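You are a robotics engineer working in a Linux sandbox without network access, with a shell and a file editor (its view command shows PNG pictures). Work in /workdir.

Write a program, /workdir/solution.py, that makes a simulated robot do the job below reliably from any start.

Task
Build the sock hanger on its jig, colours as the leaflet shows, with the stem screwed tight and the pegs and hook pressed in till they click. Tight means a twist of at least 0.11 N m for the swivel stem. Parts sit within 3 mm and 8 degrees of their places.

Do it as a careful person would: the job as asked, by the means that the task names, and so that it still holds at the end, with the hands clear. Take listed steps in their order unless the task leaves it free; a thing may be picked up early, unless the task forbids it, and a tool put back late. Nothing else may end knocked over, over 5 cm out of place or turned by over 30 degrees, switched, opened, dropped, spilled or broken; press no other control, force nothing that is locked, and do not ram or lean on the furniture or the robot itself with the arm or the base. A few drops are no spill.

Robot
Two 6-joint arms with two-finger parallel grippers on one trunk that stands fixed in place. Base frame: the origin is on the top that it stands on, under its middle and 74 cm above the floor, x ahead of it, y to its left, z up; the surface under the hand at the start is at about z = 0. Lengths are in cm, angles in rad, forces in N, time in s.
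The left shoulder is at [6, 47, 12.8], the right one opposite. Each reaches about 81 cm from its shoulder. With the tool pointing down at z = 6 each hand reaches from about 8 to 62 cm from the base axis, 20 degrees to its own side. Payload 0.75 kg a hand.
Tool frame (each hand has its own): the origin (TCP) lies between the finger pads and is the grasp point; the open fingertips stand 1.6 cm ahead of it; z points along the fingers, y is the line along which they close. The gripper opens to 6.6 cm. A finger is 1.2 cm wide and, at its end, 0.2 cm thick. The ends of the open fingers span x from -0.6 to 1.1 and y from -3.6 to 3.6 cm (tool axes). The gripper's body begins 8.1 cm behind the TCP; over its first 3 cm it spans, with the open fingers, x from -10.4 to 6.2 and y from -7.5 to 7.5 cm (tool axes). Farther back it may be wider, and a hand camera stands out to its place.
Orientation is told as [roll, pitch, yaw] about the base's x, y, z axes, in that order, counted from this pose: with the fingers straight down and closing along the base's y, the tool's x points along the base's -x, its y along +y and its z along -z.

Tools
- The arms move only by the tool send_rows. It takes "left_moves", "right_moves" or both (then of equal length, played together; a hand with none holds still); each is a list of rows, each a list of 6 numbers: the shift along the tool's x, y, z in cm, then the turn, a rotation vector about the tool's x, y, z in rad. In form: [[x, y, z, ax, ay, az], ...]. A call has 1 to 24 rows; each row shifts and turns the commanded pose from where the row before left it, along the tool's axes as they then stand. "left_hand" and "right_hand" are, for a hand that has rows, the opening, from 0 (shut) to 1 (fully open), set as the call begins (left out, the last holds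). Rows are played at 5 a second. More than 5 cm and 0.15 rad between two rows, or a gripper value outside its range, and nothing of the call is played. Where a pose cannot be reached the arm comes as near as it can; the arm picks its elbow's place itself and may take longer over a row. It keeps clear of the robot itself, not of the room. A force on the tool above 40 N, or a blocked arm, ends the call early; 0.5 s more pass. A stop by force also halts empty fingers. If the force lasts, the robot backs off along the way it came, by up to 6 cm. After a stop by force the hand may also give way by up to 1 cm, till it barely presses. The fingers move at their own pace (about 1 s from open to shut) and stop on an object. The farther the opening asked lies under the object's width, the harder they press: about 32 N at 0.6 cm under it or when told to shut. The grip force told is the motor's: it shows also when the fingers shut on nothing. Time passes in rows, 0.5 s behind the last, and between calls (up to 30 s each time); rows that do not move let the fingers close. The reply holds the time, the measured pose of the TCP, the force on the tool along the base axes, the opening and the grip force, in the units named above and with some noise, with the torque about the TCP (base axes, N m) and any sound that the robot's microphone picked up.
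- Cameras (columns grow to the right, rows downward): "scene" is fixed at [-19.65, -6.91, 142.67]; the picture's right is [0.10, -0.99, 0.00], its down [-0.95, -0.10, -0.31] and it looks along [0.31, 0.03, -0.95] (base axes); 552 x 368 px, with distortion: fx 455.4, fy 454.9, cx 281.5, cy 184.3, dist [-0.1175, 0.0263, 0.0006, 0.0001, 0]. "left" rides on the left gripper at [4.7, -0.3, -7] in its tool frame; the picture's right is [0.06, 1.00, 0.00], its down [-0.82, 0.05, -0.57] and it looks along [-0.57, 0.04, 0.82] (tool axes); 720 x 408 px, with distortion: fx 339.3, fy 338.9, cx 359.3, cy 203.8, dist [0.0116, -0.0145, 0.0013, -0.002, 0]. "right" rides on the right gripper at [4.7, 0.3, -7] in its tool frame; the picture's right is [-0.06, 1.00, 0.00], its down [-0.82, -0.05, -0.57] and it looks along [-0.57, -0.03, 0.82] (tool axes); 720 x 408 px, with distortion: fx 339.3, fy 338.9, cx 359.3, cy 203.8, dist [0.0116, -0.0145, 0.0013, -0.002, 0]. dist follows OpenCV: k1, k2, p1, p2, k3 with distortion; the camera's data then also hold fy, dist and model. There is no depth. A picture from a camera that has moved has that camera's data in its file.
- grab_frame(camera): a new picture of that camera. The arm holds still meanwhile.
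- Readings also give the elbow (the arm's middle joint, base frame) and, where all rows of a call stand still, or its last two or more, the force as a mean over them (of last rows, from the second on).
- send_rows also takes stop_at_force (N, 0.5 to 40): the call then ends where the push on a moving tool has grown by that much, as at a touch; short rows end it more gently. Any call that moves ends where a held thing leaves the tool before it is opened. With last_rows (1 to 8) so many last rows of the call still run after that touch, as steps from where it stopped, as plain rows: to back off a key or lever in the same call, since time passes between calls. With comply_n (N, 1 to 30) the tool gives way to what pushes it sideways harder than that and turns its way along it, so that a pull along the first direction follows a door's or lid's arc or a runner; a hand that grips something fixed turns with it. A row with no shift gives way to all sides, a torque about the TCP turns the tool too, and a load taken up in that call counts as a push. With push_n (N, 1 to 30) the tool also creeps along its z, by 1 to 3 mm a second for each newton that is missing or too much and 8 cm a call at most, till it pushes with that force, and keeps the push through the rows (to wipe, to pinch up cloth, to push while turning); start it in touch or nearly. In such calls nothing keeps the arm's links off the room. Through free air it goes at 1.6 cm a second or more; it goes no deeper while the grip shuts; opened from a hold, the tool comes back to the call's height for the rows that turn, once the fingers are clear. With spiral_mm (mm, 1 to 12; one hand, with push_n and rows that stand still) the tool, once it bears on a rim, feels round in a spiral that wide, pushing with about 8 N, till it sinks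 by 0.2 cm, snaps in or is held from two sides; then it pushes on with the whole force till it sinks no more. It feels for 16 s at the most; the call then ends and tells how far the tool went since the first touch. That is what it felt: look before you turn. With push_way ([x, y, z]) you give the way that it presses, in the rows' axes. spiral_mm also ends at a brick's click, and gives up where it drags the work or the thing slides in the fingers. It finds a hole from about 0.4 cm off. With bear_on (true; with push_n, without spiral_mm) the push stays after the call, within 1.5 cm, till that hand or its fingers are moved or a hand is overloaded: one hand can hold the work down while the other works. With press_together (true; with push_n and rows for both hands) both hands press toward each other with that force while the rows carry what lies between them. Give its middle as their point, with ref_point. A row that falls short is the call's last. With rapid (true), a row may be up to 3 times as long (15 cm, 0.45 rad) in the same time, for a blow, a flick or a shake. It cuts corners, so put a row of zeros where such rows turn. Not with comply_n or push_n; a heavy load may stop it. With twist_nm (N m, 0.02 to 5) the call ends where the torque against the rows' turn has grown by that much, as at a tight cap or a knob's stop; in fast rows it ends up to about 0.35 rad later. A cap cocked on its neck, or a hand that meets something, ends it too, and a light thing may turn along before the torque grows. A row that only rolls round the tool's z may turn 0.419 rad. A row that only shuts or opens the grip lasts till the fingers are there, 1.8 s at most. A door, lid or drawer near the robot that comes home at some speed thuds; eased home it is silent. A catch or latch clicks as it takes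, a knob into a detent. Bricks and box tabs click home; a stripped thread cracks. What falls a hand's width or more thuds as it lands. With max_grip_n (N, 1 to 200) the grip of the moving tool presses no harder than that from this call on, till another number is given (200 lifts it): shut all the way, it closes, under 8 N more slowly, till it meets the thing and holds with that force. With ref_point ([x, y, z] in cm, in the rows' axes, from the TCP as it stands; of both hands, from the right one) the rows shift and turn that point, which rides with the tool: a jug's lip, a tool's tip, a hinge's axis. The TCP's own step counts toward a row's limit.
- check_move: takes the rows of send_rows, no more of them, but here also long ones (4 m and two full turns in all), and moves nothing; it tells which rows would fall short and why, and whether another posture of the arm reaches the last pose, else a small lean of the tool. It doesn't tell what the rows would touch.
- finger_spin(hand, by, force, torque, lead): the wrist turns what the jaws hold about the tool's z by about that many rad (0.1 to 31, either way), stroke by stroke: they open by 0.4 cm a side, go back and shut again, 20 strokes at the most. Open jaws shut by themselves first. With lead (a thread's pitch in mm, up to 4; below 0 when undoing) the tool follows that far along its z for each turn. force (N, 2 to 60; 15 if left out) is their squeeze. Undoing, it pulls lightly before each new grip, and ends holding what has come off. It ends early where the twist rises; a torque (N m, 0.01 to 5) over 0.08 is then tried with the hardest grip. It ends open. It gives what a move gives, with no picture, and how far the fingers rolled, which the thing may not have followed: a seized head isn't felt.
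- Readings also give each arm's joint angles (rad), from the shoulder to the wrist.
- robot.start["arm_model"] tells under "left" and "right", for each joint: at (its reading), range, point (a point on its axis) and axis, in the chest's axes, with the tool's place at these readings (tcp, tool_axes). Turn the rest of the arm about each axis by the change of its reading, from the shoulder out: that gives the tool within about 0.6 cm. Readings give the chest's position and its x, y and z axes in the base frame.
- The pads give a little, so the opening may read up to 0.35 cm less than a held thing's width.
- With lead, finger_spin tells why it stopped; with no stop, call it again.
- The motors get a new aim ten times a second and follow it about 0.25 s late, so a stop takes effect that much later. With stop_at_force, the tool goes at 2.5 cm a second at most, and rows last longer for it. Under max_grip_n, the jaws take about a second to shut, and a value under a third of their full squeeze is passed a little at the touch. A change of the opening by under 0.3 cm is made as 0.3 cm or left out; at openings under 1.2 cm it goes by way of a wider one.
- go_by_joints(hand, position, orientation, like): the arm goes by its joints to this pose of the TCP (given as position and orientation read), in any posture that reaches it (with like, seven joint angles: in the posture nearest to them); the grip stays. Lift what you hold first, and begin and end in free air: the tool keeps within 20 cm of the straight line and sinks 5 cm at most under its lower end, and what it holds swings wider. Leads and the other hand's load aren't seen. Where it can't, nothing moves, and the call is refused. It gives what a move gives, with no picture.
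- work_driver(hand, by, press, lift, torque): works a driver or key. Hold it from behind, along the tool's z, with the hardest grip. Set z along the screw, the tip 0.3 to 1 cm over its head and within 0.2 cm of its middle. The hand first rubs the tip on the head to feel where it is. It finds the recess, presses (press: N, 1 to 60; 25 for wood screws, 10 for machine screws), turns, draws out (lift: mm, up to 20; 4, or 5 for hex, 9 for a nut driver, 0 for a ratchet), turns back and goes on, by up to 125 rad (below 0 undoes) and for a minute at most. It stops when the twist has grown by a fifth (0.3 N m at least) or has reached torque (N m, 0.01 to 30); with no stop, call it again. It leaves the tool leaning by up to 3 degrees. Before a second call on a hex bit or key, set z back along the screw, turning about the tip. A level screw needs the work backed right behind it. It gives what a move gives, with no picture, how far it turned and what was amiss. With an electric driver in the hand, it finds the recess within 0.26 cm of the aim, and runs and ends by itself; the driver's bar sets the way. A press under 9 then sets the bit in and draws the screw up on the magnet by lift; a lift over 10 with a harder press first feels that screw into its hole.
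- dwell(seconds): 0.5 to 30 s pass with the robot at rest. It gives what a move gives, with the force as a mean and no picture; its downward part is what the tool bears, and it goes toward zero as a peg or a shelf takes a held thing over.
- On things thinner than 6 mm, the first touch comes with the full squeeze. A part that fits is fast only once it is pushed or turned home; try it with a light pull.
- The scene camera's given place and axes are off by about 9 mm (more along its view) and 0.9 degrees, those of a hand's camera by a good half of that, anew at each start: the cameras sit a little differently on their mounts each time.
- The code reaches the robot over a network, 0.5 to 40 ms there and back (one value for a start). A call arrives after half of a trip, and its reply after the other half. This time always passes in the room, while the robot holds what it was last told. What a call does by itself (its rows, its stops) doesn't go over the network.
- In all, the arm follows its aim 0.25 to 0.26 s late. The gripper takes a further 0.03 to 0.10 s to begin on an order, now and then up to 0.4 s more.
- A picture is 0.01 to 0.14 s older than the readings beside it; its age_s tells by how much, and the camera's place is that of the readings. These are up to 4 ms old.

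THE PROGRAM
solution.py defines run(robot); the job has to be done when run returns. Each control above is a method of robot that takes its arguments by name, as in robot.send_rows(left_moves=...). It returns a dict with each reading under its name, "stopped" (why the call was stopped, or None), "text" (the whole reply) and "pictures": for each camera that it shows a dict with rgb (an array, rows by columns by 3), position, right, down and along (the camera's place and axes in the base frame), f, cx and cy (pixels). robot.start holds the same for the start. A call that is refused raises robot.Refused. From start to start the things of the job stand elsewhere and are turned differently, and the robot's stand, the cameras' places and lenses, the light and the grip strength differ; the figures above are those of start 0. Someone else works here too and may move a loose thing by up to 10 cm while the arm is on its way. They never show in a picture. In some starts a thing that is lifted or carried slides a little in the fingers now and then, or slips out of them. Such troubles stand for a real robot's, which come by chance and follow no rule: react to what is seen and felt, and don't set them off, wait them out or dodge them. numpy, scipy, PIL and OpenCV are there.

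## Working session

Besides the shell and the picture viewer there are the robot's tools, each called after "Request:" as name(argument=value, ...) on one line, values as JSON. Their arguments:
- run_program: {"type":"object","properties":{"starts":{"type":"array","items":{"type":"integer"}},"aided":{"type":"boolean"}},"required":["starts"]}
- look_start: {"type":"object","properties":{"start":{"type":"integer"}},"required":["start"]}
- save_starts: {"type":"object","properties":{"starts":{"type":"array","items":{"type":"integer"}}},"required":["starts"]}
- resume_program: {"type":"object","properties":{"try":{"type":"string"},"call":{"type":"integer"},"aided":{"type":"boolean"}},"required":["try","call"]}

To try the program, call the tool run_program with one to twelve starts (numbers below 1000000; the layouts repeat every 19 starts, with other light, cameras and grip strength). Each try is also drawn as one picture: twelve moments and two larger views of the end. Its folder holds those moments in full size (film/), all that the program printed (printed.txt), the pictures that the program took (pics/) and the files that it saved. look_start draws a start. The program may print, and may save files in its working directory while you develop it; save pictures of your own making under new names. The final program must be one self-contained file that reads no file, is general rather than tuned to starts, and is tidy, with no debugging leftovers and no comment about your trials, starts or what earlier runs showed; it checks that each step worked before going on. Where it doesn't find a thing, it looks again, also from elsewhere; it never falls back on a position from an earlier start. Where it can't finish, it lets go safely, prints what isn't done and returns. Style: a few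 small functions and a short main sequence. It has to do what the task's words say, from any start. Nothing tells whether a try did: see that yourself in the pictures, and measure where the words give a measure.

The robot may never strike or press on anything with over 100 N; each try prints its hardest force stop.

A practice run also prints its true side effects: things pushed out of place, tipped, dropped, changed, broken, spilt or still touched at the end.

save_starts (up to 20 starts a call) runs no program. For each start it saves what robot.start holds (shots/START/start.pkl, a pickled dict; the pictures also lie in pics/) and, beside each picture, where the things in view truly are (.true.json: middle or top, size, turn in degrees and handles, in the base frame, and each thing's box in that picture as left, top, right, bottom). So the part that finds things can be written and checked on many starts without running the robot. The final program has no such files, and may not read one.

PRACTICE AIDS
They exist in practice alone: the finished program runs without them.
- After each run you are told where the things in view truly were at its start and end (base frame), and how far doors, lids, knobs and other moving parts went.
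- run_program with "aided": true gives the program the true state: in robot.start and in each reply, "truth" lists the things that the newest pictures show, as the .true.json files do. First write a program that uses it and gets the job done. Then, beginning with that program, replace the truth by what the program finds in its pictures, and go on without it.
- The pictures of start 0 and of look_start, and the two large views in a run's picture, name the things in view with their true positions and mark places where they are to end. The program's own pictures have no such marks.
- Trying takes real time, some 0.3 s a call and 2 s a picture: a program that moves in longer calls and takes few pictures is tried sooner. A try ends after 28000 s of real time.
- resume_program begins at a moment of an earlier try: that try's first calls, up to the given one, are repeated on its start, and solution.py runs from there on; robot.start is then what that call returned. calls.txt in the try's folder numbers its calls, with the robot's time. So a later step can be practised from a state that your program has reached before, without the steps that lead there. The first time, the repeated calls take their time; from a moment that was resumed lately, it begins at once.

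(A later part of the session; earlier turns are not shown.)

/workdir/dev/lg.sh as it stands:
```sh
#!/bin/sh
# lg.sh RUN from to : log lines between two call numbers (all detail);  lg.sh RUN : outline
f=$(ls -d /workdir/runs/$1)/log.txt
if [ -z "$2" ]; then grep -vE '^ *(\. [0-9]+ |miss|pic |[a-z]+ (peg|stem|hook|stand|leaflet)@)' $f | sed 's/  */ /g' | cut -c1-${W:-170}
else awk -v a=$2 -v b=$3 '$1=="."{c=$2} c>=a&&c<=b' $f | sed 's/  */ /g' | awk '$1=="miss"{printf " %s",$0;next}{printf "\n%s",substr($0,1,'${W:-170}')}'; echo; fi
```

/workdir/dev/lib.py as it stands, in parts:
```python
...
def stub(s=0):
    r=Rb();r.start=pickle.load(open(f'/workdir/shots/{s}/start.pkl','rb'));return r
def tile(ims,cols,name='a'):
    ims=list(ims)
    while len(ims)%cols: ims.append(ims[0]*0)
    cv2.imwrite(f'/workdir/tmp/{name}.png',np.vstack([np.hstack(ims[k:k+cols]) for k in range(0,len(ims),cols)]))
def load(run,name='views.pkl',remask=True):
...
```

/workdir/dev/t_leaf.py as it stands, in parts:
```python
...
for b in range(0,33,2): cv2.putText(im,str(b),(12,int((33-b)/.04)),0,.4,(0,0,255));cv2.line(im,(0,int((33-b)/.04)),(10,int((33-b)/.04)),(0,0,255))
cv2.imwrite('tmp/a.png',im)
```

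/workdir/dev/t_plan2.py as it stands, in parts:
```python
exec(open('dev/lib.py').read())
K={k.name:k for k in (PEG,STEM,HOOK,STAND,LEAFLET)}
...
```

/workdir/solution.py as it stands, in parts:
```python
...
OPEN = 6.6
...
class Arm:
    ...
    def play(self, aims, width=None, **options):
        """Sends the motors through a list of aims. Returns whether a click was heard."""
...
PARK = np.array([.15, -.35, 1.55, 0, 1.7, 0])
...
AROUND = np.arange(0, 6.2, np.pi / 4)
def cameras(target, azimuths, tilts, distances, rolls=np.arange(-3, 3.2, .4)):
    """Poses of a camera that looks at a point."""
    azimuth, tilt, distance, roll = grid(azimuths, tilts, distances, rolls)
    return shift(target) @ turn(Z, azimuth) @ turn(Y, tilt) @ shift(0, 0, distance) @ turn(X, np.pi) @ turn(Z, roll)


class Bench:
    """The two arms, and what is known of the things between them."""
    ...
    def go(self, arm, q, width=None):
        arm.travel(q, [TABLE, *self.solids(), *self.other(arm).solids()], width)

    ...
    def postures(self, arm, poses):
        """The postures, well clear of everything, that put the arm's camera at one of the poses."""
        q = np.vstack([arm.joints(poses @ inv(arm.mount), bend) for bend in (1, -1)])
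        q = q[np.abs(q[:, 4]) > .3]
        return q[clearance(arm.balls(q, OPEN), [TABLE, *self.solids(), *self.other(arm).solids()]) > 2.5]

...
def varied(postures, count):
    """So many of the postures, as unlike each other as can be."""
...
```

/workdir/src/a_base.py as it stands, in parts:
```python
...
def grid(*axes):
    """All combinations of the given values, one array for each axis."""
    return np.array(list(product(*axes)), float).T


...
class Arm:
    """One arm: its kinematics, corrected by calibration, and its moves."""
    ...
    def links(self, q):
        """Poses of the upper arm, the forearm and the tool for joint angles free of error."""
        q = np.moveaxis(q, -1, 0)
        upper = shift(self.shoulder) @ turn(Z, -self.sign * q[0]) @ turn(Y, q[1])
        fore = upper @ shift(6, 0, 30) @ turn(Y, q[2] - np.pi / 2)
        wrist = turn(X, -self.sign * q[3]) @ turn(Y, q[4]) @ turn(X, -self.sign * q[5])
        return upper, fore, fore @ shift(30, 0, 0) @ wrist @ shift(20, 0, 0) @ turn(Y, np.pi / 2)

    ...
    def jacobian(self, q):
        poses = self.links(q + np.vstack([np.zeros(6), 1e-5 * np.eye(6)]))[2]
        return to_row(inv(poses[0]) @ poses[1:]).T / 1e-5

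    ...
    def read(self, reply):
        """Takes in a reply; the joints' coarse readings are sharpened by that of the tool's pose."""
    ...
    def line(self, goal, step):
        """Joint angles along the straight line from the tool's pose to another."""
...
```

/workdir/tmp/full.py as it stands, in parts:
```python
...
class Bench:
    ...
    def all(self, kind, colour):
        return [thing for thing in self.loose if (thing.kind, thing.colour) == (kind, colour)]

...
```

View /workdir/runs/023_start10/film.png

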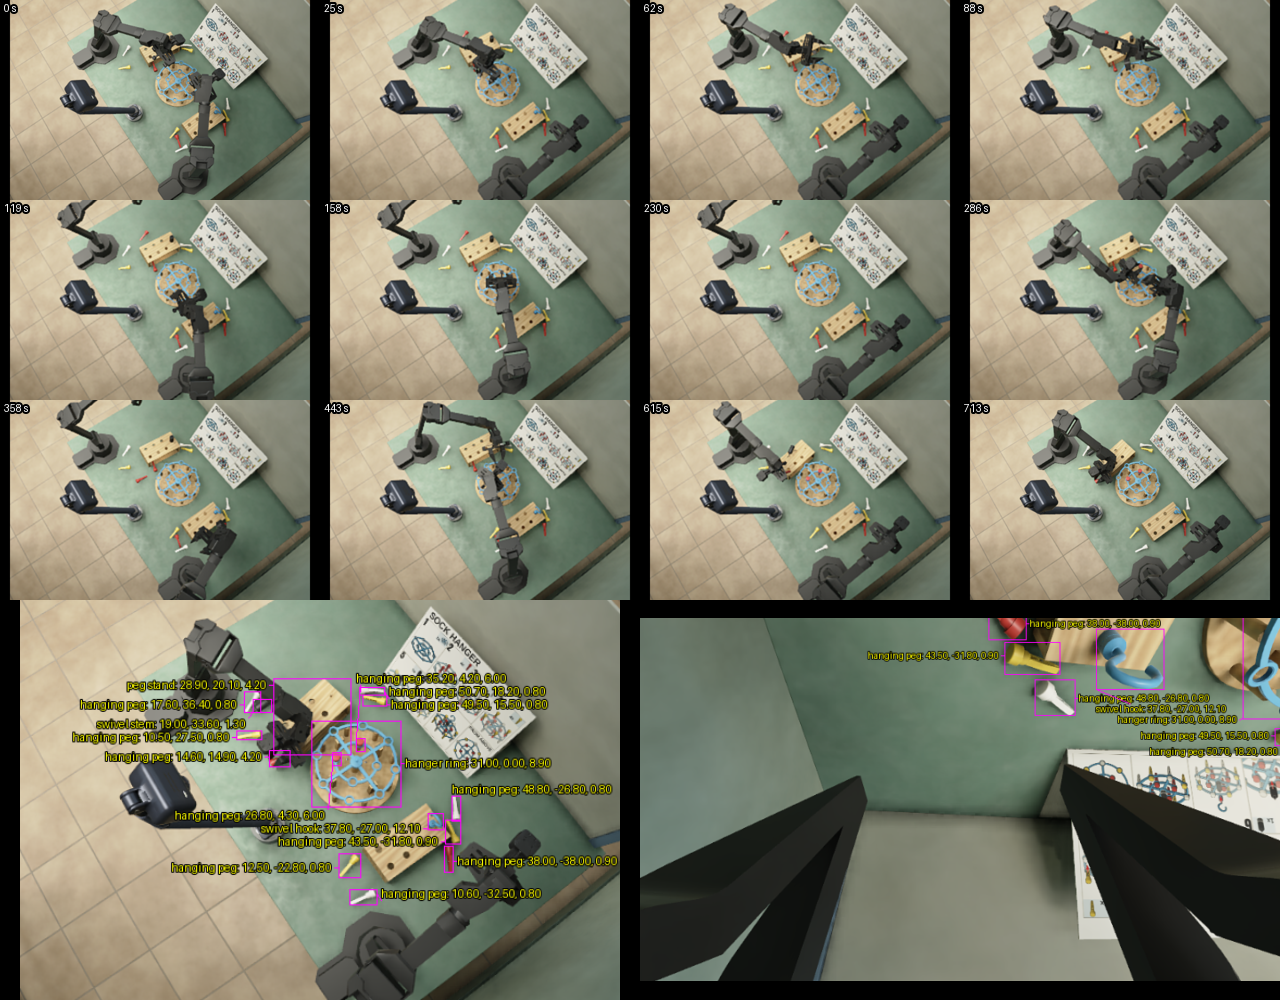

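```bash
cd /workdir && grep -nE "F \[ ?-?[0-9.]+, -?[0-9.]+, -?[0-9.]+\]" runs/023_start10/log.txt | awk '{c=$3} c>=262 && c<=345' | sed 's/  */ /g' | awk '{t=$4; if (t-p < 0.19*$6) print "SHORT", $0; p=t}' | cut -c1-160; cat > dev/j1.py <<'E'


def run(robot):
    import pickle
    bench=Bench(robot);D=[];rng=np.random.default_rng(1)
    def rec(arm):
        r=arm.reply;D.append((arm.side,arm.aim,arm.q,r[arm.side+'_wrist_force'],r[arm.side+'_ft_torque'],r['time_s'],r['text']))
    for arm in bench.arms: bench.go(arm,PARK,OPEN)
    for arm in bench.arms:
        q=np.vstack([bench.postures(arm,cameras([x,y*arm.sign,8],AROUND,(0,.5,1.),(24,))) for x,y in ((33,0),(18,20),(45,30),(40,-8))])
        for g in varied(q[q[:,4]>.4],7):
            bench.go(arm,g);rec(arm);c=arm.aim
            for k in range(16):
                a=c+rng.uniform(-1,1,6)*(.03 if k<8 else .014);arm.play(np.linspace(arm.aim,a,3)[1:] if k%2 else np.array([(arm.aim+a)/2,a,a]));rec(arm)
        bench.go(arm,PARK)
    pickle.dump(D,open('j.pkl','wb'))
E
cat src/[a-y]_*.py dev/j1.py > solution.py
```

```text
(no output)
```

Request:
run_program(starts=[5,10])

```text
start 5: the program ran to its end; ended at 315 s after 246 calls; force stops 0; side effects: none; picture: runs/024_start5/film.png
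truly, at the start (base frame, cm): hanging peg middle [27.1, 33.8, 0.9], turned -122.0 degrees; hanging peg middle [28.1, -40.9, 0.9], turned -28.0 degrees; hanging peg middle [22.1, 13.0, 0.8], turned 90.0 degrees; hanging peg middle [21.7, -41.3, 0.8], turned 70.0 degrees; hanging peg middle [44.2, -21.9, 0.8], turned -164.0 degrees; hanging peg middle [20.5, 30.8, 0.8], turned 47.0 degrees; hanging peg middle [15.3, -30.8, 0.8], turned 129.0 degrees; hanging peg middle [19.8, 35.9, 0.8], turned 29.0 degrees; hanging peg middle [16.9, 14.2, 0.8], turned 89.0 degrees; hanging peg middle [17.6, -22.8, 0.8], turned 138.0 degrees; hanging peg middle [51.1, 24.8, 0.8], turned 172.0 degrees; hanging peg middle [48.5, -36.0, 0.8], turned 70.0 degrees; swivel stem middle [41.4, 23.2, 10.5], turned -102.0 degrees; swivel hook middle [42.8, -32.0, 12.1], turned -90.0 degrees; hanger ring middle [36.0, -5.0, 8.9], turned -90.0 degrees; peg stand middle [34.5, -32.0, 4.3], turned -90.0 degrees
truly, at the end (base frame, cm): hanging peg middle [27.1, 33.8, 0.9], turned -122.0 degrees; hanging peg middle [28.1, -40.9, 0.9], turned -28.0 degrees; hanging peg middle [22.1, 13.0, 0.8], turned 90.0 degrees; hanging peg middle [21.7, -41.3, 0.8], turned 70.0 degrees; hanging peg middle [44.2, -21.9, 0.8], turned -164.0 degrees; hanging peg middle [20.5, 30.8, 0.8], turned 47.0 degrees; hanging peg middle [15.3, -30.8, 0.8], turned 129.0 degrees; hanging peg middle [19.8, 35.9, 0.8], turned 29.0 degrees; hanging peg middle [16.9, 14.2, 0.8], turned 89.0 degrees; hanging peg middle [17.6, -22.8, 0.8], turned 138.0 degrees; hanging peg middle [51.1, 24.8, 0.8], turned 172.0 degrees; hanging peg middle [48.5, -36.0, 0.8], turned 70.0 degrees; swivel stem middle [41.4, 23.2, 10.5], turned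 -102.0 degrees; swivel hook middle [42.8, -32.0, 12.1], turned -90.0 degrees; peg stand middle [34.5, -32.0, 4.3], turned -90.0 degrees; peg stand middle [33.3, 24.9, 4.3], turned -102.0 degrees

start 10: the program ran to its end; ended at 308 s after 246 calls; force stops 0; side effects: none; picture: runs/024_start10/film.png
truly, at the start (base frame, cm): hanging peg middle [17.6, 36.4, 0.8], turned -159.0 degrees; hanging peg middle [10.6, -32.5, 0.8], turned 169.0 degrees; hanging peg middle [50.7, 18.2, 0.8], turned -34.0 degrees; hanging peg middle [48.8, -26.8, 0.8], turned 56.0 degrees; hanging peg middle [43.5, -31.8, 0.9], turned 24.0 degrees; hanging peg middle [49.5, 15.5, 0.8], turned 126.0 degrees; hanging peg middle [12.5, -22.8, 0.8], turned -166.0 degrees; hanging peg middle [10.5, 27.5, 0.8], turned 151.0 degrees; hanging peg middle [26.3, 18.1, 1.0], turned 132.0 degrees; hanging peg middle [11.8, -27.9, 0.8], turned -105.0 degrees; hanging peg middle [32.5, 39.0, 0.8], turned -164.0 degrees; hanging peg middle [38.0, -38.0, 0.9], turned -72.0 degrees; swivel stem middle [42.9, 23.4, 10.5], turned -95.0 degrees; swivel hook middle [37.8, -27.0, 12.1], turned -90.0 degrees; hanger ring middle [31.0, 0.0, 8.9], turned -90.0 degrees; peg stand middle [29.5, -27.0, 4.3], turned -90.0 degrees
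truly, at the end (base frame, cm): hanging peg middle [17.6, 36.4, 0.8], turned -159.0 degrees; hanging peg middle [10.6, -32.5, 0.8], turned 169.0 degrees; hanging peg middle [50.7, 18.2, 0.8], turned -34.0 degrees; hanging peg middle [48.8, -26.8, 0.8], turned 56.0 degrees; hanging peg middle [43.5, -31.8, 0.9], turned 24.0 degrees; hanging peg middle [49.5, 15.5, 0.8], turned 126.0 degrees; hanging peg middle [12.5, -22.8, 0.8], turned -166.0 degrees; hanging peg middle [10.5, 27.5, 0.8], turned 151.0 degrees; hanging peg middle [26.3, 18.1, 1.0], turned 132.0 degrees; hanging peg middle [11.8, -27.9, 0.8], turned -105.0 degrees; hanging peg middle [32.5, 39.0, 0.8], turned -164.0 degrees; hanging peg middle [38.0, -38.0, 0.9], turned -72.0 degrees; swivel stem middle [42.9, 23.4, 10.5], turned -95.0 degrees; swivel hook middle [37.8, -27.0, 12.1], turned -90.0 degrees; peg stand middle [29.5, -27.0, 4.3], turned -90.0 degrees; peg stand middle [34.7, 24.1, 4.3], turned -95.0 degrees
```

```bash
cd /workdir && cat > dev/t_j.py <<'E'
exec(open('dev/lib.py').read())
import matplotlib;matplotlib.use('Agg');import matplotlib.pyplot as plt
fig,ax=plt.subplots(4,6,figsize=(19,11))
for r,s in enumerate((5,10)):
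    D=pickle.load(open(f'runs/024_start{s}/j.pkl','rb'));A={k:Arm(stub(0),k) for k in ('left','right')}
    R=[]
    for i,(side,aim,q,F,T,t,text) in enumerate(D):
        a=A[side];Rm=a.links(q)[2][:3,:3];tau=a.jacobian(q).T@np.r_[-np.array(F)@Rm,-100*np.array(T)@Rm]
        R.append((aim-q,tau,q-D[i-1][2] if i%17 else 0*q,i//17,q))
    lag,tau,dq,g,Q=(np.array(x) for x in zip(*R))
    for j in range(6):
        ax[2*r,j].scatter(tau[:,j],lag[:,j]*1e3,c=g,cmap='tab20',s=8);ax[2*r,j].grid()
        ax[2*r+1,j].scatter(dq[:,j]*1e3,tau[:,j],c=g,cmap='tab20',s=8);ax[2*r+1,j].grid()
plt.tight_layout();plt.savefig('tmp/a.png',dpi=85)
E
OMP_NUM_THREADS=1 python dev/t_j.py
```

```text
Traceback (most recent call last):
  File "/workdir/dev/t_j.py", line 2, in <module>
    import matplotlib;matplotlib.use('Agg');import matplotlib.pyplot as plt
    ^^^^^^^^^^^^^^^^^
ModuleNotFoundError: No module named 'matplotlib'
```

View /workdir/tmp/a.png

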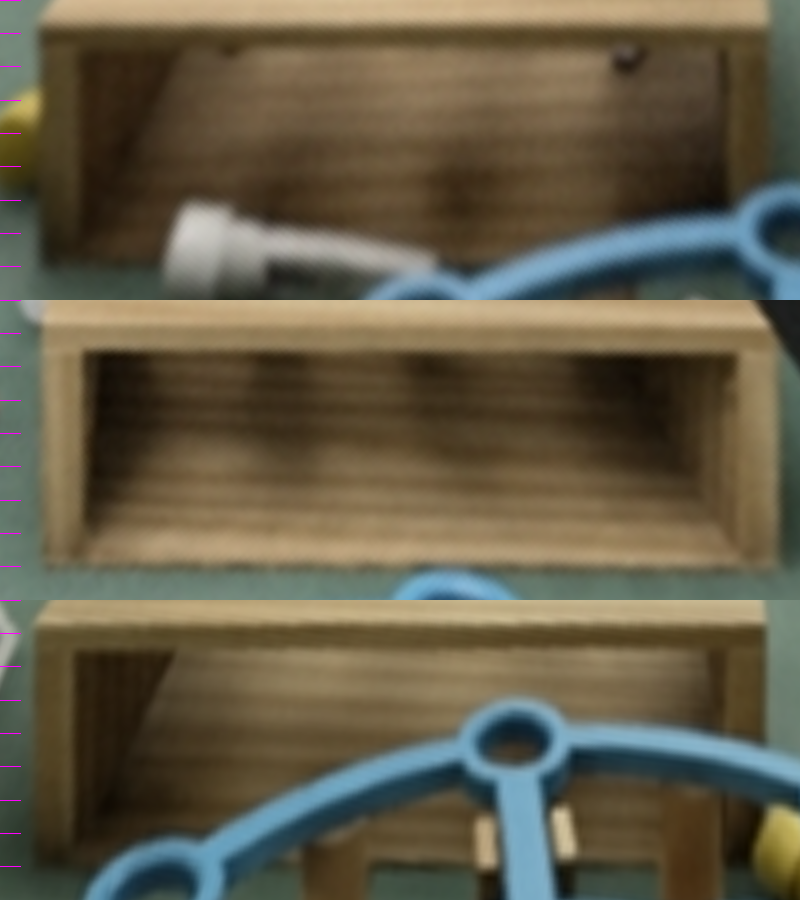

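```bash
cd /workdir && cat >> dev/lib.py <<'E'
def scatter(x,y,g=None,title='',size=(300,250)):
    im=np.full((size[1],size[0],3),255,np.uint8);a,b=np.abs(x).max()*1.05+1e-9,np.abs(y).max()*1.05+1e-9
    cv2.line(im,(0,size[1]//2),(size[0],size[1]//2),(200,)*3);cv2.line(im,(size[0]//2,0),(size[0]//2,size[1]),(200,)*3);cv2.rectangle(im,(0,0),(size[0]-1,size[1]-1),(0,0,0))
    C=np.random.default_rng(0).integers(0,220,(500,3))
    for k,(u,v) in enumerate(zip(x,y)): cv2.circle(im,(int((u/a+1)/2*size[0]),int((1-v/b)/2*size[1])),2,C[0 if g is None else int(g[k])].tolist(),-1)
    cv2.putText(im,'%s x%.3g y%.3g'%(title,a,b),(3,12),0,.42,(0,0,0));return im
E
cat > dev/t_j.py <<'E'
exec(open('dev/lib.py').read())
ims=[]
for r,s in enumerate((5,10)):
    D=pickle.load(open(f'runs/024_start{s}/j.pkl','rb'));A={k:Arm(stub(0),k) for k in ('left','right')}
    R=[]
    for i,(side,aim,q,F,T,t,text) in enumerate(D):
        a=A[side];Rm=a.links(q)[2][:3,:3];tau=a.jacobian(q).T@np.r_[-np.array(F)@Rm,-100*np.array(T)@Rm]
        R.append((aim-q,tau,q-D[i-1][2] if i%17 else 0*q,i//17,q))
    lag,tau,dq,g,Q=(np.array(x) for x in zip(*R))
    ims+=[scatter(tau[:,j],lag[:,j]*1e3,g,'lag(tau)') for j in range(6)]+[scatter(dq[:,j]*1e3,tau[:,j],g,'tau(dq)') for j in range(6)]
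tile(ims,6)
E
OMP_NUM_THREADS=1 python dev/t_j.py
```

```text
(no output)
```

View /workdir/tmp/a.png

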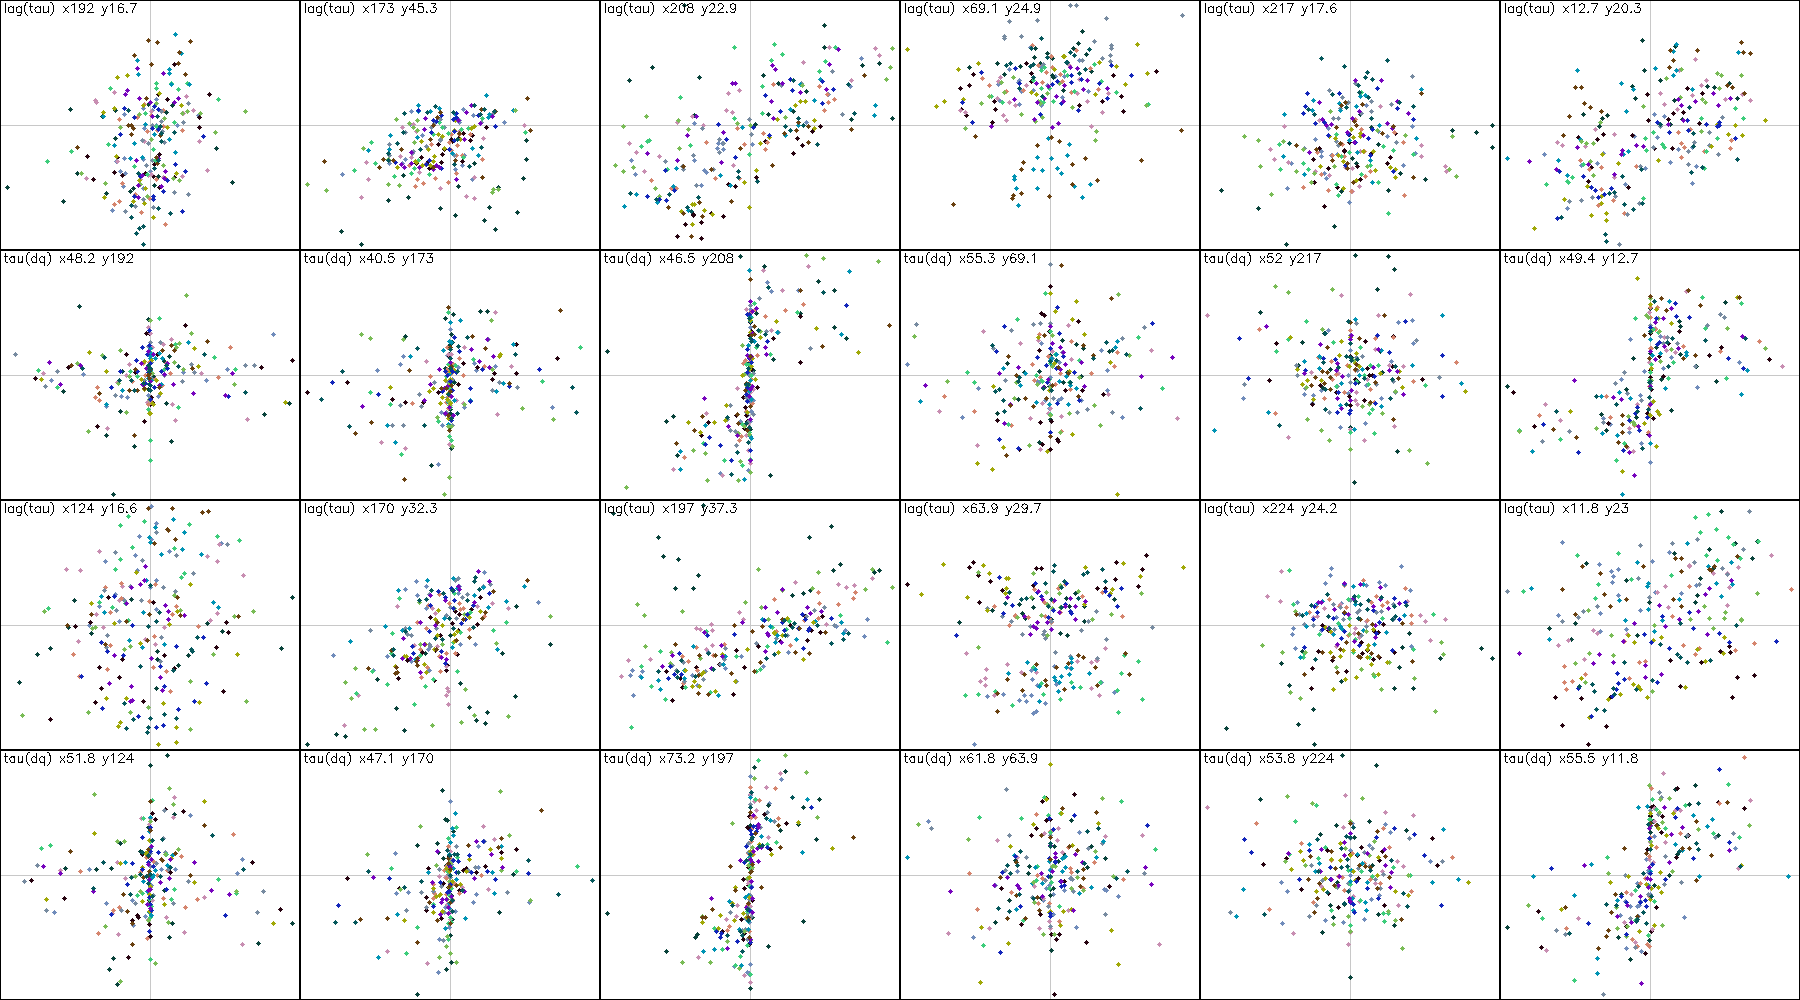

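```bash
cd /workdir && cat > dev/t_j.py <<'E'
exec(open('dev/lib.py').read())
ims=[]
for r,s in enumerate((5,10)):
    D=pickle.load(open(f'runs/024_start{s}/j.pkl','rb'))
    aim,q=(np.array([d[k] for d in D]).reshape(-1,17,6) for k in (1,2));lag=(aim-q)[:,1:]*1e3;dq=np.diff(q,axis=1)*1e3;g=np.repeat(np.arange(len(q)),16)
    mid=(lag.max(1)+lag.min(1))/2
    ims+=[scatter(dq[...,j].ravel().clip(-15,15),(lag-mid[:,None])[...,j].ravel(),g,'lag(dq)') for j in range(6)]
    ims+=[scatter(dq[...,j].ravel().clip(-15,15),(lag-mid[:,None])[...,j].ravel(),np.arange(len(g))%2*3,'hold') for j in range(6)]
    print(np.c_[q[:,0,:3],mid.round(),((lag.max(1)-lag.min(1))/2).round()][:9])
    if s==5: print(np.c_[lag[1],dq[1]].round(1))
tile(ims,6)
E
OMP_NUM_THREADS=1 python dev/t_j.py
```

```text
[[  0.47  -0.14   1.83  -5.    -7.     1.    10.    -4.    -6.     7.    13.    12.     6.     7.     8.  ]
 [  1.26   0.66   0.64  -4.   -24.     9.    13.    -6.     7.     6.    19.     9.     6.     8.     7.  ]
 [  2.09  -0.36   2.32  -0.    -8.   -11.     6.    -6.    -2.     8.     7.    10.     6.     5.     8.  ]
 [  0.66   0.35   1.18  -1.   -13.     3.     6.    -3.     1.     6.    13.    11.     6.     6.    10.  ]
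 [  1.42   0.05   1.62  -5.   -13.    -2.    11.    -5.    -8.     8.     9.    10.     5.     5.     7.  ]
 [  0.77  -0.35   2.03  -4.    -4.    -2.    18.     2.    -9.     7.     8.     9.     6.     5.    10.  ]
 [  0.15   0.08   1.57  -1.    -8.     3.     8.    -4.    -5.     6.    10.    11.     4.     9.     7.  ]
 [  0.48  -0.14   1.83   4.    -0.    -4.    -9.    -2.     4.     8.    11.    12.     7.     7.     9.  ]
 [  1.22   0.4    1.1   -3.   -10.     0.     3.    -4.     0.     6.    15.    14.     6.     6.     9.  ]]
[[ -7.7 -18.3   8.2  14.2  -9.2   1.5 -22.7   0.2   6.5  11.6   1.7   7.1]
 [  1.2 -19.4  18.3   6.9  -6.8   1.7  36.8   1.1  15.7 -15.7  -9.  -14.4]
 [  2.7 -43.2   8.8  10.1 -14.3  13.7   6.2   0.4 -23.7 -19.2  -9.7  22. ]
 [-10.2 -38.   11.3  18.7  -3.2  -0.2  -5.1 -12.1   4.6  12.3  13.3  -4.5]
 [ -8.   -5.5   2.5  10.7   1.5   0.   -8.9  10.2  29.8   4.6 -17.7  -5.5]
 [ -8.8 -38.7   1.8  11.5  -9.4   8.8 -27.8  -4.9 -25.9  -3.8   2.8   3.8]
 [ -1.8 -12.6   6.2  16.2  -2.8   4.4  44.6   8.2  26.1  22.   10.5  24.9]
 [ -9.1 -30.2   7.6  11.6  -9.2   4.3  -9.6   1.1 -44.3 -11.7 -16.6 -47. ]
 [ -6.4 -22.6   1.1  13.3  -0.8   6.3 -13.9   0.4  26.2   6.6   9.5  10.2]
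 [  1.7 -32.7   0.   15.2  -5.4   7.3   4.7  -0.6   1.    0.3  -6.7  15.4]
 [ -8.3 -31.9   1.2  15.2  -0.    4.  -11.8  -1.1  -3.   -0.2   2.1  10.1]
 [  2.8 -22.1   1.9   9.8  -0.3   0.8   1.2  -1.3   7.4  -9.5   0.5   2.2]
 [ -8.5 -13.8   9.   13.4  -4.7   1.1  -0.6  -0.1  -0.4  -2.1  11.3 -15.9]
 [ -3.1 -27.4  10.6  12.3 -11.8   6.2  -0.4   0.1 -22.4   4.8  16.3  -7.8]
 [  1.9 -29.9  14.1  14.   -7.6   6.7   5.2   0.8   1.9   9.8 -30.9   0. ]
 [  2.  -34.7  10.8   9.4  -1.    6.1   6.9  -0.3  21.2  -3.8  15.5   9.8]]
[[  0.48  -0.15   1.84   8.     1.   -10.   -19.     3.     7.     8.    13.    11.     9.     8.     8.  ]
 [  1.27   0.66   0.62  -2.   -13.    22.     3.   -12.     6.     6.    18.    13.     6.    11.     9.  ]
 [  2.08  -0.35   2.31  -5.    -4.   -10.    11.    -6.   -13.     8.    11.    13.     6.     6.     9.  ]
 [  0.64   0.35   1.19   4.   -10.     2.   -11.     1.     3.     7.    16.    12.     6.     5.     9.  ]
 [  1.42   0.05   1.61  -2.    -3.    -4.     5.     3.    -3.     7.    11.    14.     5.     5.     9.  ]
 [  0.77  -0.36   2.04   5.     3.    -6.    -2.     1.    11.     8.     9.    11.     6.     3.    10.  ]
 [  0.15   0.08   1.59   8.    -6.   -10.   -14.    -2.    12.     7.    14.    13.     7.     8.     7.  ]
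 [  0.47  -0.14   1.83   6.     2.   -10.   -13.     1.     6.     9.    10.    11.     5.     7.     9.  ]
 [  1.23   0.4    1.09  -5.   -11.     3.     4.    -7.    -3.     9.    16.    14.     9.    10.     9.  ]]
```

View /workdir/tmp/a.png

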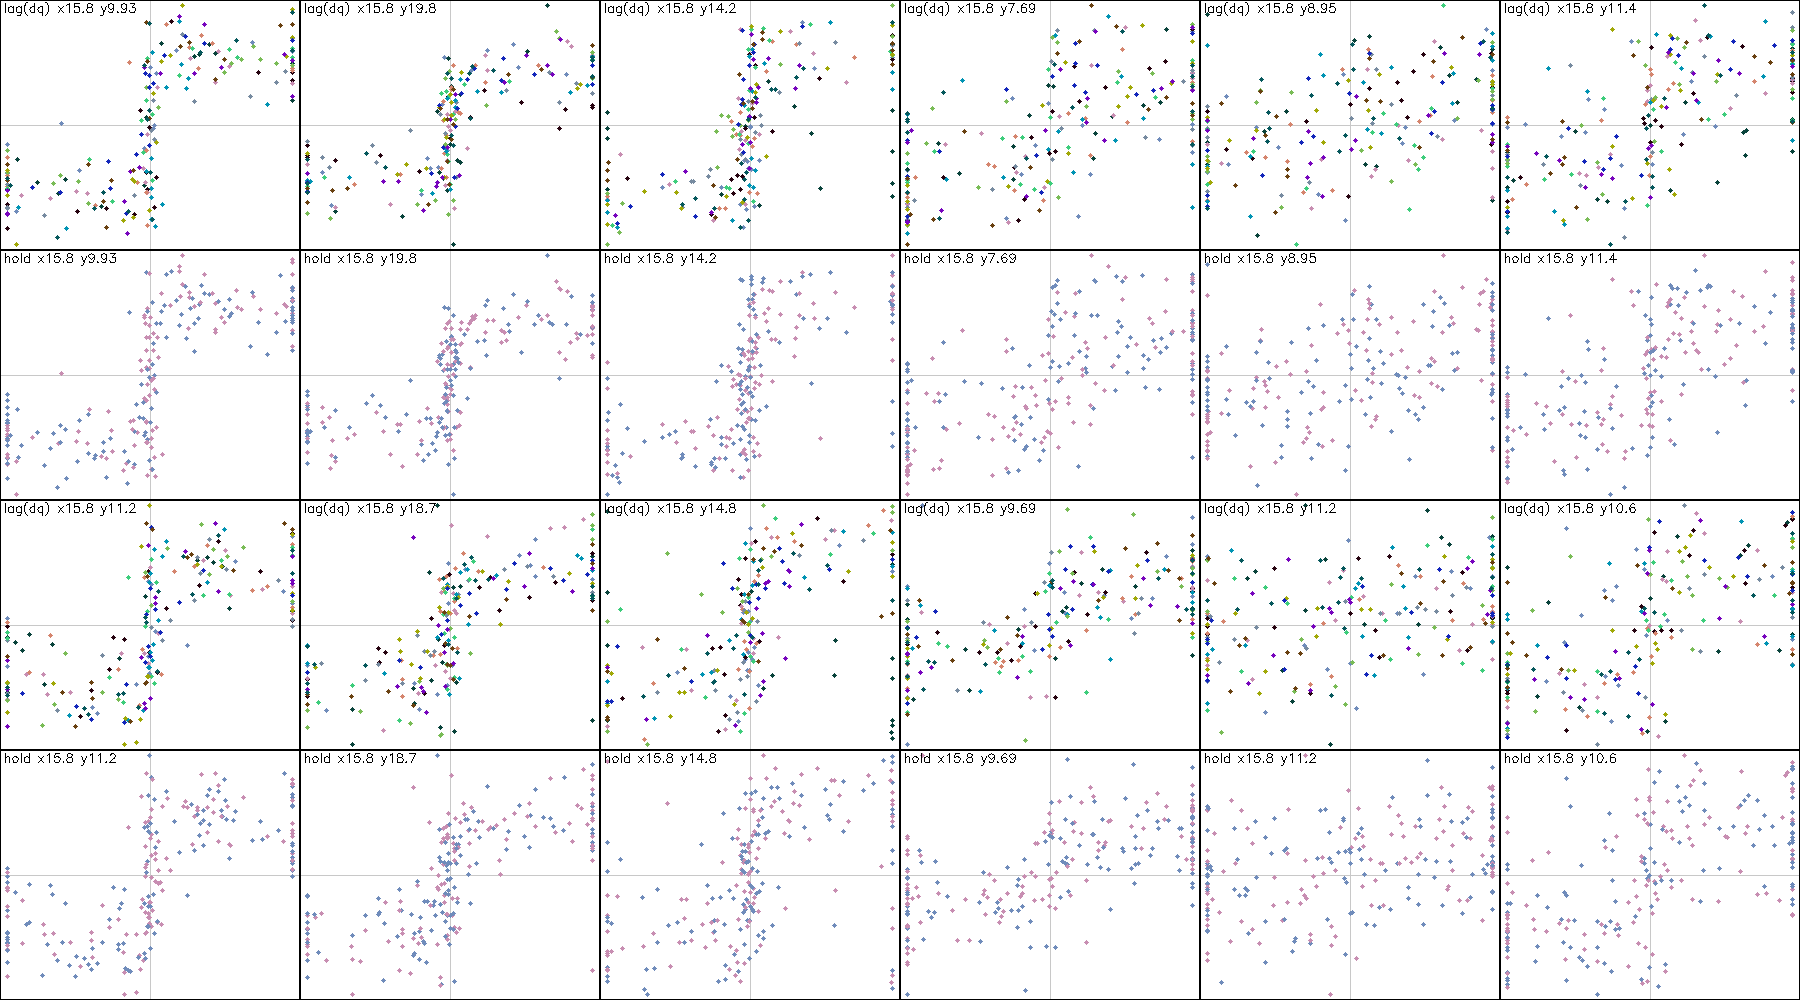

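```bash
cd /workdir && cat > dev/t_j.py <<'E'
exec(open('dev/lib.py').read())
for r,s in enumerate((5,10)):
    D=pickle.load(open(f'runs/024_start{s}/j.pkl','rb'));A={k:Arm(stub(0),k) for k in ('left','right')}
    aim,q=(np.array([d[k] for d in D]).reshape(-1,17,6) for k in (1,2));lag=(aim-q)[:,1:]*1e3;dq=np.diff(q,axis=1)*1e3;G=len(q)
    res=np.zeros_like(lag);bands=[]
    for j in range(6):
        m=np.abs(dq[...,j])>2.5;g=np.nonzero(m)[0];sg=np.sign(dq[...,j][m])
        M=np.c_[np.eye(G)[g],sg];x=np.linalg.lstsq(M,lag[...,j][m],rcond=None)[0];bands.append(x[-1])
        res[...,j]=np.where(m,lag[...,j]-x[:G,None]-x[-1]*np.sign(dq[...,j]),np.nan)
    print('bands',np.array(bands),'res',np.nanstd(res,(0,1)))
    C=[]
    for g in range(G):
        a=A[D[g*17][0]];J=a.jacobian(q[g,0]);R=a.links(q[g,0])[2][:3,:3]
        for k in range(16):
            if np.isfinite(res[g,k]).all(): c=J@res[g,k];C.append(np.r_[R@c[:3]/100,R@c[3:],res[g,k]])
    C=np.array(C);print(len(C),'mm, mrad',C.std(0));print(np.corrcoef(C[:,6:].T))
    print('lag1 autocorr',[round(np.nanmean(res[:,1:,j]*res[:,:-1,j])/np.nanvar(res[...,j]),2) for j in range(6)])
    d=np.diff(aim,axis=1)*1e3;print('corr with step',[round(np.nanmean(res[...,j]*d[...,j])/np.nanstd(res[...,j])/d[...,j].std(),2) for j in range(6)], 'by kind',np.nanstd(res[:,::2],(0,1)),np.nanstd(res[:,1::2],(0,1)),'small',np.nanstd(res[:,9:],(0,1)))
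print(set(l.split(':')[0] for d in D for l in d[6].split('\n')))
E
OMP_NUM_THREADS=1 python dev/t_j.py; sed -n 388,396p runs/023_start2/calls.txt
```

```text
bands [5.33 8.52 7.23 2.59 1.7  4.05] res [1.56 3.26 3.76 2.34 2.82 3.38]
31 mm, mrad [0.59 0.62 1.41 3.47 2.9  2.38 1.84 3.89 2.97 2.35 3.12 2.13]
[[ 1.    0.02 -0.03 -0.47  0.29  0.19]
 [ 0.02  1.   -0.57 -0.12  0.48  0.06]
 [-0.03 -0.57  1.    0.14 -0.67  0.15]
 [-0.47 -0.12  0.14  1.   -0.39 -0.35]
 [ 0.29  0.48 -0.67 -0.39  1.   -0.13]
 [ 0.19  0.06  0.15 -0.35 -0.13  1.  ]]
lag1 autocorr [np.float64(0.03), np.float64(-0.68), np.float64(-0.38), np.float64(-0.03), np.float64(-0.14), np.float64(-0.23)]
corr with step [np.float64(-0.01), np.float64(0.23), np.float64(0.13), np.float64(0.21), np.float64(0.25), np.float64(0.32)] by kind [1.33 3.45 3.92 2.19 2.78 3.43] [1.76 3.02 3.51 2.48 2.86 3.32] small [1.29 2.73 4.11 2.42 2.67 3.21]
bands [4.88 7.77 6.16 2.5  1.56 3.79] res [2.39 4.13 5.52 2.37 3.44 3.44]
33 mm, mrad [0.8  0.74 1.08 3.8  3.25 2.27 2.45 3.45 4.42 2.77 3.73 3.01]
[[ 1.    0.24  0.03 -0.17  0.25  0.5 ]
 [ 0.24  1.   -0.58  0.09  0.58 -0.09]
 [ 0.03 -0.58  1.   -0.11 -0.6   0.26]
 [-0.17  0.09 -0.11  1.    0.09 -0.57]
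 [ 0.25  0.58 -0.6   0.09  1.   -0.06]
 [ 0.5  -0.09  0.26 -0.57 -0.06  1.  ]]
lag1 autocorr [np.float64(0.07), np.float64(-0.01), np.float64(-0.13), np.float64(-0.03), np.float64(0.11), np.float64(-0.07)]
corr with step [np.float64(-0.02), np.float64(0.32), np.float64(0.16), np.float64(0.17), np.float64(0.18), np.float64(0.18)] by kind [2.45 3.67 5.49 2.27 3.74 3.34] [2.3  4.5  5.53 2.43 3.12 3.57] small [1.87 4.77 4.69 2.25 3.41 3.47]
{'right_joint angles', 'left_ft_torque', "right joints allow a turn about the tool's z of", 'chest position', 'right_grasp_force', 'left_orientation', 'right_orientation', 'right_elbow', 'left_elbow', 'right_ft_torque', 'right_width', 'left_width', 'left_position', 'left_joint angles', "left joints allow a turn about the tool's z of", 'left_wrist_force', 'left_grasp_force', 'time_s', 'chest axes', 'right_position', 'right_wrist_force'}
388 661.4 s send_rows
389 662.9 s send_rows
390 664.9 s send_rows
391 671.5 s send_rows
392 672.7 s send_rows
393 678.0 s send_rows
394 679.8 s send_rows
395 682.6 s send_rows
396 687.9 s send_rows
```

```bash
cd /workdir && python - <<'E'
import pickle
d=pickle.load(open('runs/023_start10/dump.pkl','rb'));last=None
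for i,v in enumerate(d['views']):
    s=[(t['centre'],t['yaw']) for t in v['truth'] if t['name']=='peg stand' and t['centre'][1]>0]
    if s and s!=last: print(i,v['call'],s);last=s
E
sh dev/lg.sh 023_start10 326 346; sh dev/lg.sh 023_start10 | grep -E "Trouble|survey|mount" | cut -c1-120 | head -12
```

```text
0 2 [([34.7, 24.1, 4.3], -95.0)]
81 369 [([28.9, 20.3, 4.3], -81.0)]

 . 326 561.1 l 2 [31.47 16.84 21.8 ] F [1.1, -1.2, 1.2] Tz 0.02 w 6.6 0.1 q [ 0.57 1.88 -0.55] 
 pic 78 left call 327 [33.96 22.91 27.08]
 pic 79 right call 328 [31.42 -4.13 10.62]
 < watch red peg@[26.94 4.01 12.8 ][ 0.05 -0.07 1. ] hold [0.22 0.01 0.96] [-0.9 0.02 -0.44] TRUE-EST [ 0.07 -0.37 -0.11] tilt 1/5 cpu 0.6
 > leave right red peg(-4.2,4.2) call 328 ev 51
 . 329 562.5 r 2 [27.44 3.34 13.28] F [-0.3, -1.4, 0.6] Tz 0.04 w 3.33 0.0 q [ 1.4 1.15 -1.97] 
 . 330 564.1 r 5 [28.47 1.41 16.83] F [0.4, 1.4, -2.2] Tz -0.06 w 3.33 0.0 q [ 1.34 1.22 -1.89]   miss [-0.16 0.07 -0.36]
 > press_peg red peg(-4.2,4.2) call 330 ev 52
 . 331 569.6 r 24 [ 34.89 -40.22 33.62] F [2.0, 1.7, 0.5] Tz 0.06 w 3.33 0.1 q [ 0.11 1.67 -0.14] 
 . 332 570.9 r 4 [ 33.73 -43.17 34.89] F [1.6, 1.2, 2.3] Tz 0.02 w 3.33 0.2 q [ 0.03 1.7 -0.03] 
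 . 333 573.3 l 9 [26.87 3.74 17.95] F [-2.5, 6.6, -2.7] Tz -0.05 w 0.87 0.1 q [-0.03 1.63 -0.44] 
 . 334 574.9 l 5 [27.21 4.06 15.36] F [2.8, -6.9, 1.8] Tz 0.08 w 0.87 0.0 q [-0.02 1.54 -0.44]   miss [ 0.19 0.15 -0.54]
 . 335 576.4 l 5 [27.07 4.25 15.83] F [-0.5, 1.6, -2.7] Tz -0.05 w 0.87 0.2 q [-0.02 1.55 -0.44]   miss [ 0.06 0.33 -0.07]
 . 336 577.7 l 4 [26.91 3.77 16.07] F [-1.1, 3.8, -1.6] Tz -0.05 w 0.87 0.1 q [-0.02 1.54 -0.44]   miss [-0.11 -0.14 0.17]
 . 337 578.8 l 3 [26.92 3.86 16.19] F [-2.0, 4.0, -1.8] Tz -0.03 w 0.87 0.1 q [-0.02 1.55 -0.44]   miss [-0.1 -0.05 0.29]
 . 338 580.2 l 4 [27.12 3.92 15.72] F [0.8, -3.3, 2.3] Tz -0.05 w 0.87 0.0 q [-0.02 1.53 -0.44]   miss [ 0.11 0. -0.18]
 > press left arr call 338 ev 53
 . 339 583.7 l 15 [27.17 4.03 11.61] F [0.7, 0.3, 7.4] Tz -0.03 w 0.87 0.4 q [-0.02 1.42 -0.44] 
 . 340 584.6 l 2 [27.2 4.07 11.45] F [1.8, -2.8, 12.2] Tz -0.06 w 0.87 0.6 q [-0.03 1.41 -0.44] HEARD snap 
 . 341 585.5 l 2 [27.2 4.07 11.41] F [0.8, -0.2, 15.5] Tz -0.02 w 0.87 0.0 q [-0.03 1.41 -0.44] 
 . 342 586.4 l 2 [27.26 4.17 11.41] F [-0.9, 1.5, 0.0] Tz -0.05 w 0.87 0.3 q [-0.03 1.41 -0.44] 
 < press [True 0.007908104361801449] cpu 0.0
 . 343 588.1 l 6 [27.1 4.02 17.82] F [-0.6, 0.8, -2.0] Tz 0.01 w 0.87 0.0 q [-0.02 1.63 -0.44]   miss [ 0.09 0.11 -0.28]
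> mount red peg(-4.2,-4.2) call 343 ev 54
 > fetch peg red call 343 ev 55
 > plan_pick [red peg@[ 39.75 -35.62 1.25][0.52 0.85 0.13] red peg@[25.78 15.13 1.25][-0.28 -0.95 0.13]] call 343 ev 56
 < plan_pick [free Move(left room 0.76 score 0.81 w3.2 to [25.77 14.92 2.15] z[ 0. 0.01 -1. ] q[ 1.02 0.12 1.78 -0.03 1.28 -0.56] red peg@[25.78 15.13 1.25][-0.28 -0.95 0
 . 344 590.7 l 6 [25.92 14.5 12.34] F [2.4, -3.9, 1.0] Tz 0.04 w 3.27 0.0 q [-0.02 1.27 -0.57] 
 pic 80 left call 345 [25.84 19.06 19.41]
 > check view80 call 345 ev 57
 < check [2, 4, 4] cpu 0.1
 > plan_pick [red peg@[ 39.75 -35.62 1.25][0.52 0.85 0.13] red peg@[25.72 15.05 1.25][-0.29 -0.95 0.13]] call 345 ev 58
 < plan_pick [free Move(left room 0.75 score 0.83 w3.2 to [25.71 14.84 2.15] z[ 0. 0.01 -1. ] q[ 1.03 0.12 1.78 -0.03 1.28 -0.57] red peg@[25.72 15.05 1.25][-0.29 -0.95 0
 . 346 592.6 l 2 [25.69 14.91 12.2 ] F [3.0, -2.7, 0.1] Tz -0.04 w 3.27 0.1 q [-0.03 1.28 -0.57] 
 > take Move(left room 0.75 score 0.83 w3.2 to [25.71 14.84 2.15] z[ 0. 0.01 -1. ] q[ 1.03 0.12 1.78 -0.03 1.28 -0.57] red peg@[25.72 15.05 1.25][-0.29 -0.95 0.13]) call 
> survey call 66 ev 1
< survey 
> mount red peg(4.2,4.2) call 112 ev 4
 !! hover Trouble('something is in the way of the left hand')
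 !! set_in Trouble('something is in the way of the left hand')
!! mount Trouble('something is in the way of the left hand')
> survey call 172 ev 18
< survey 
> mount red peg(4.2,4.2) call 215 ev 20
> mount red peg(-4.2,4.2) call 269 ev 34
> mount red peg(-4.2,-4.2) call 343 ev 54
 !! hover Trouble('the red peg cannot be brought to its seat as it is held')
```

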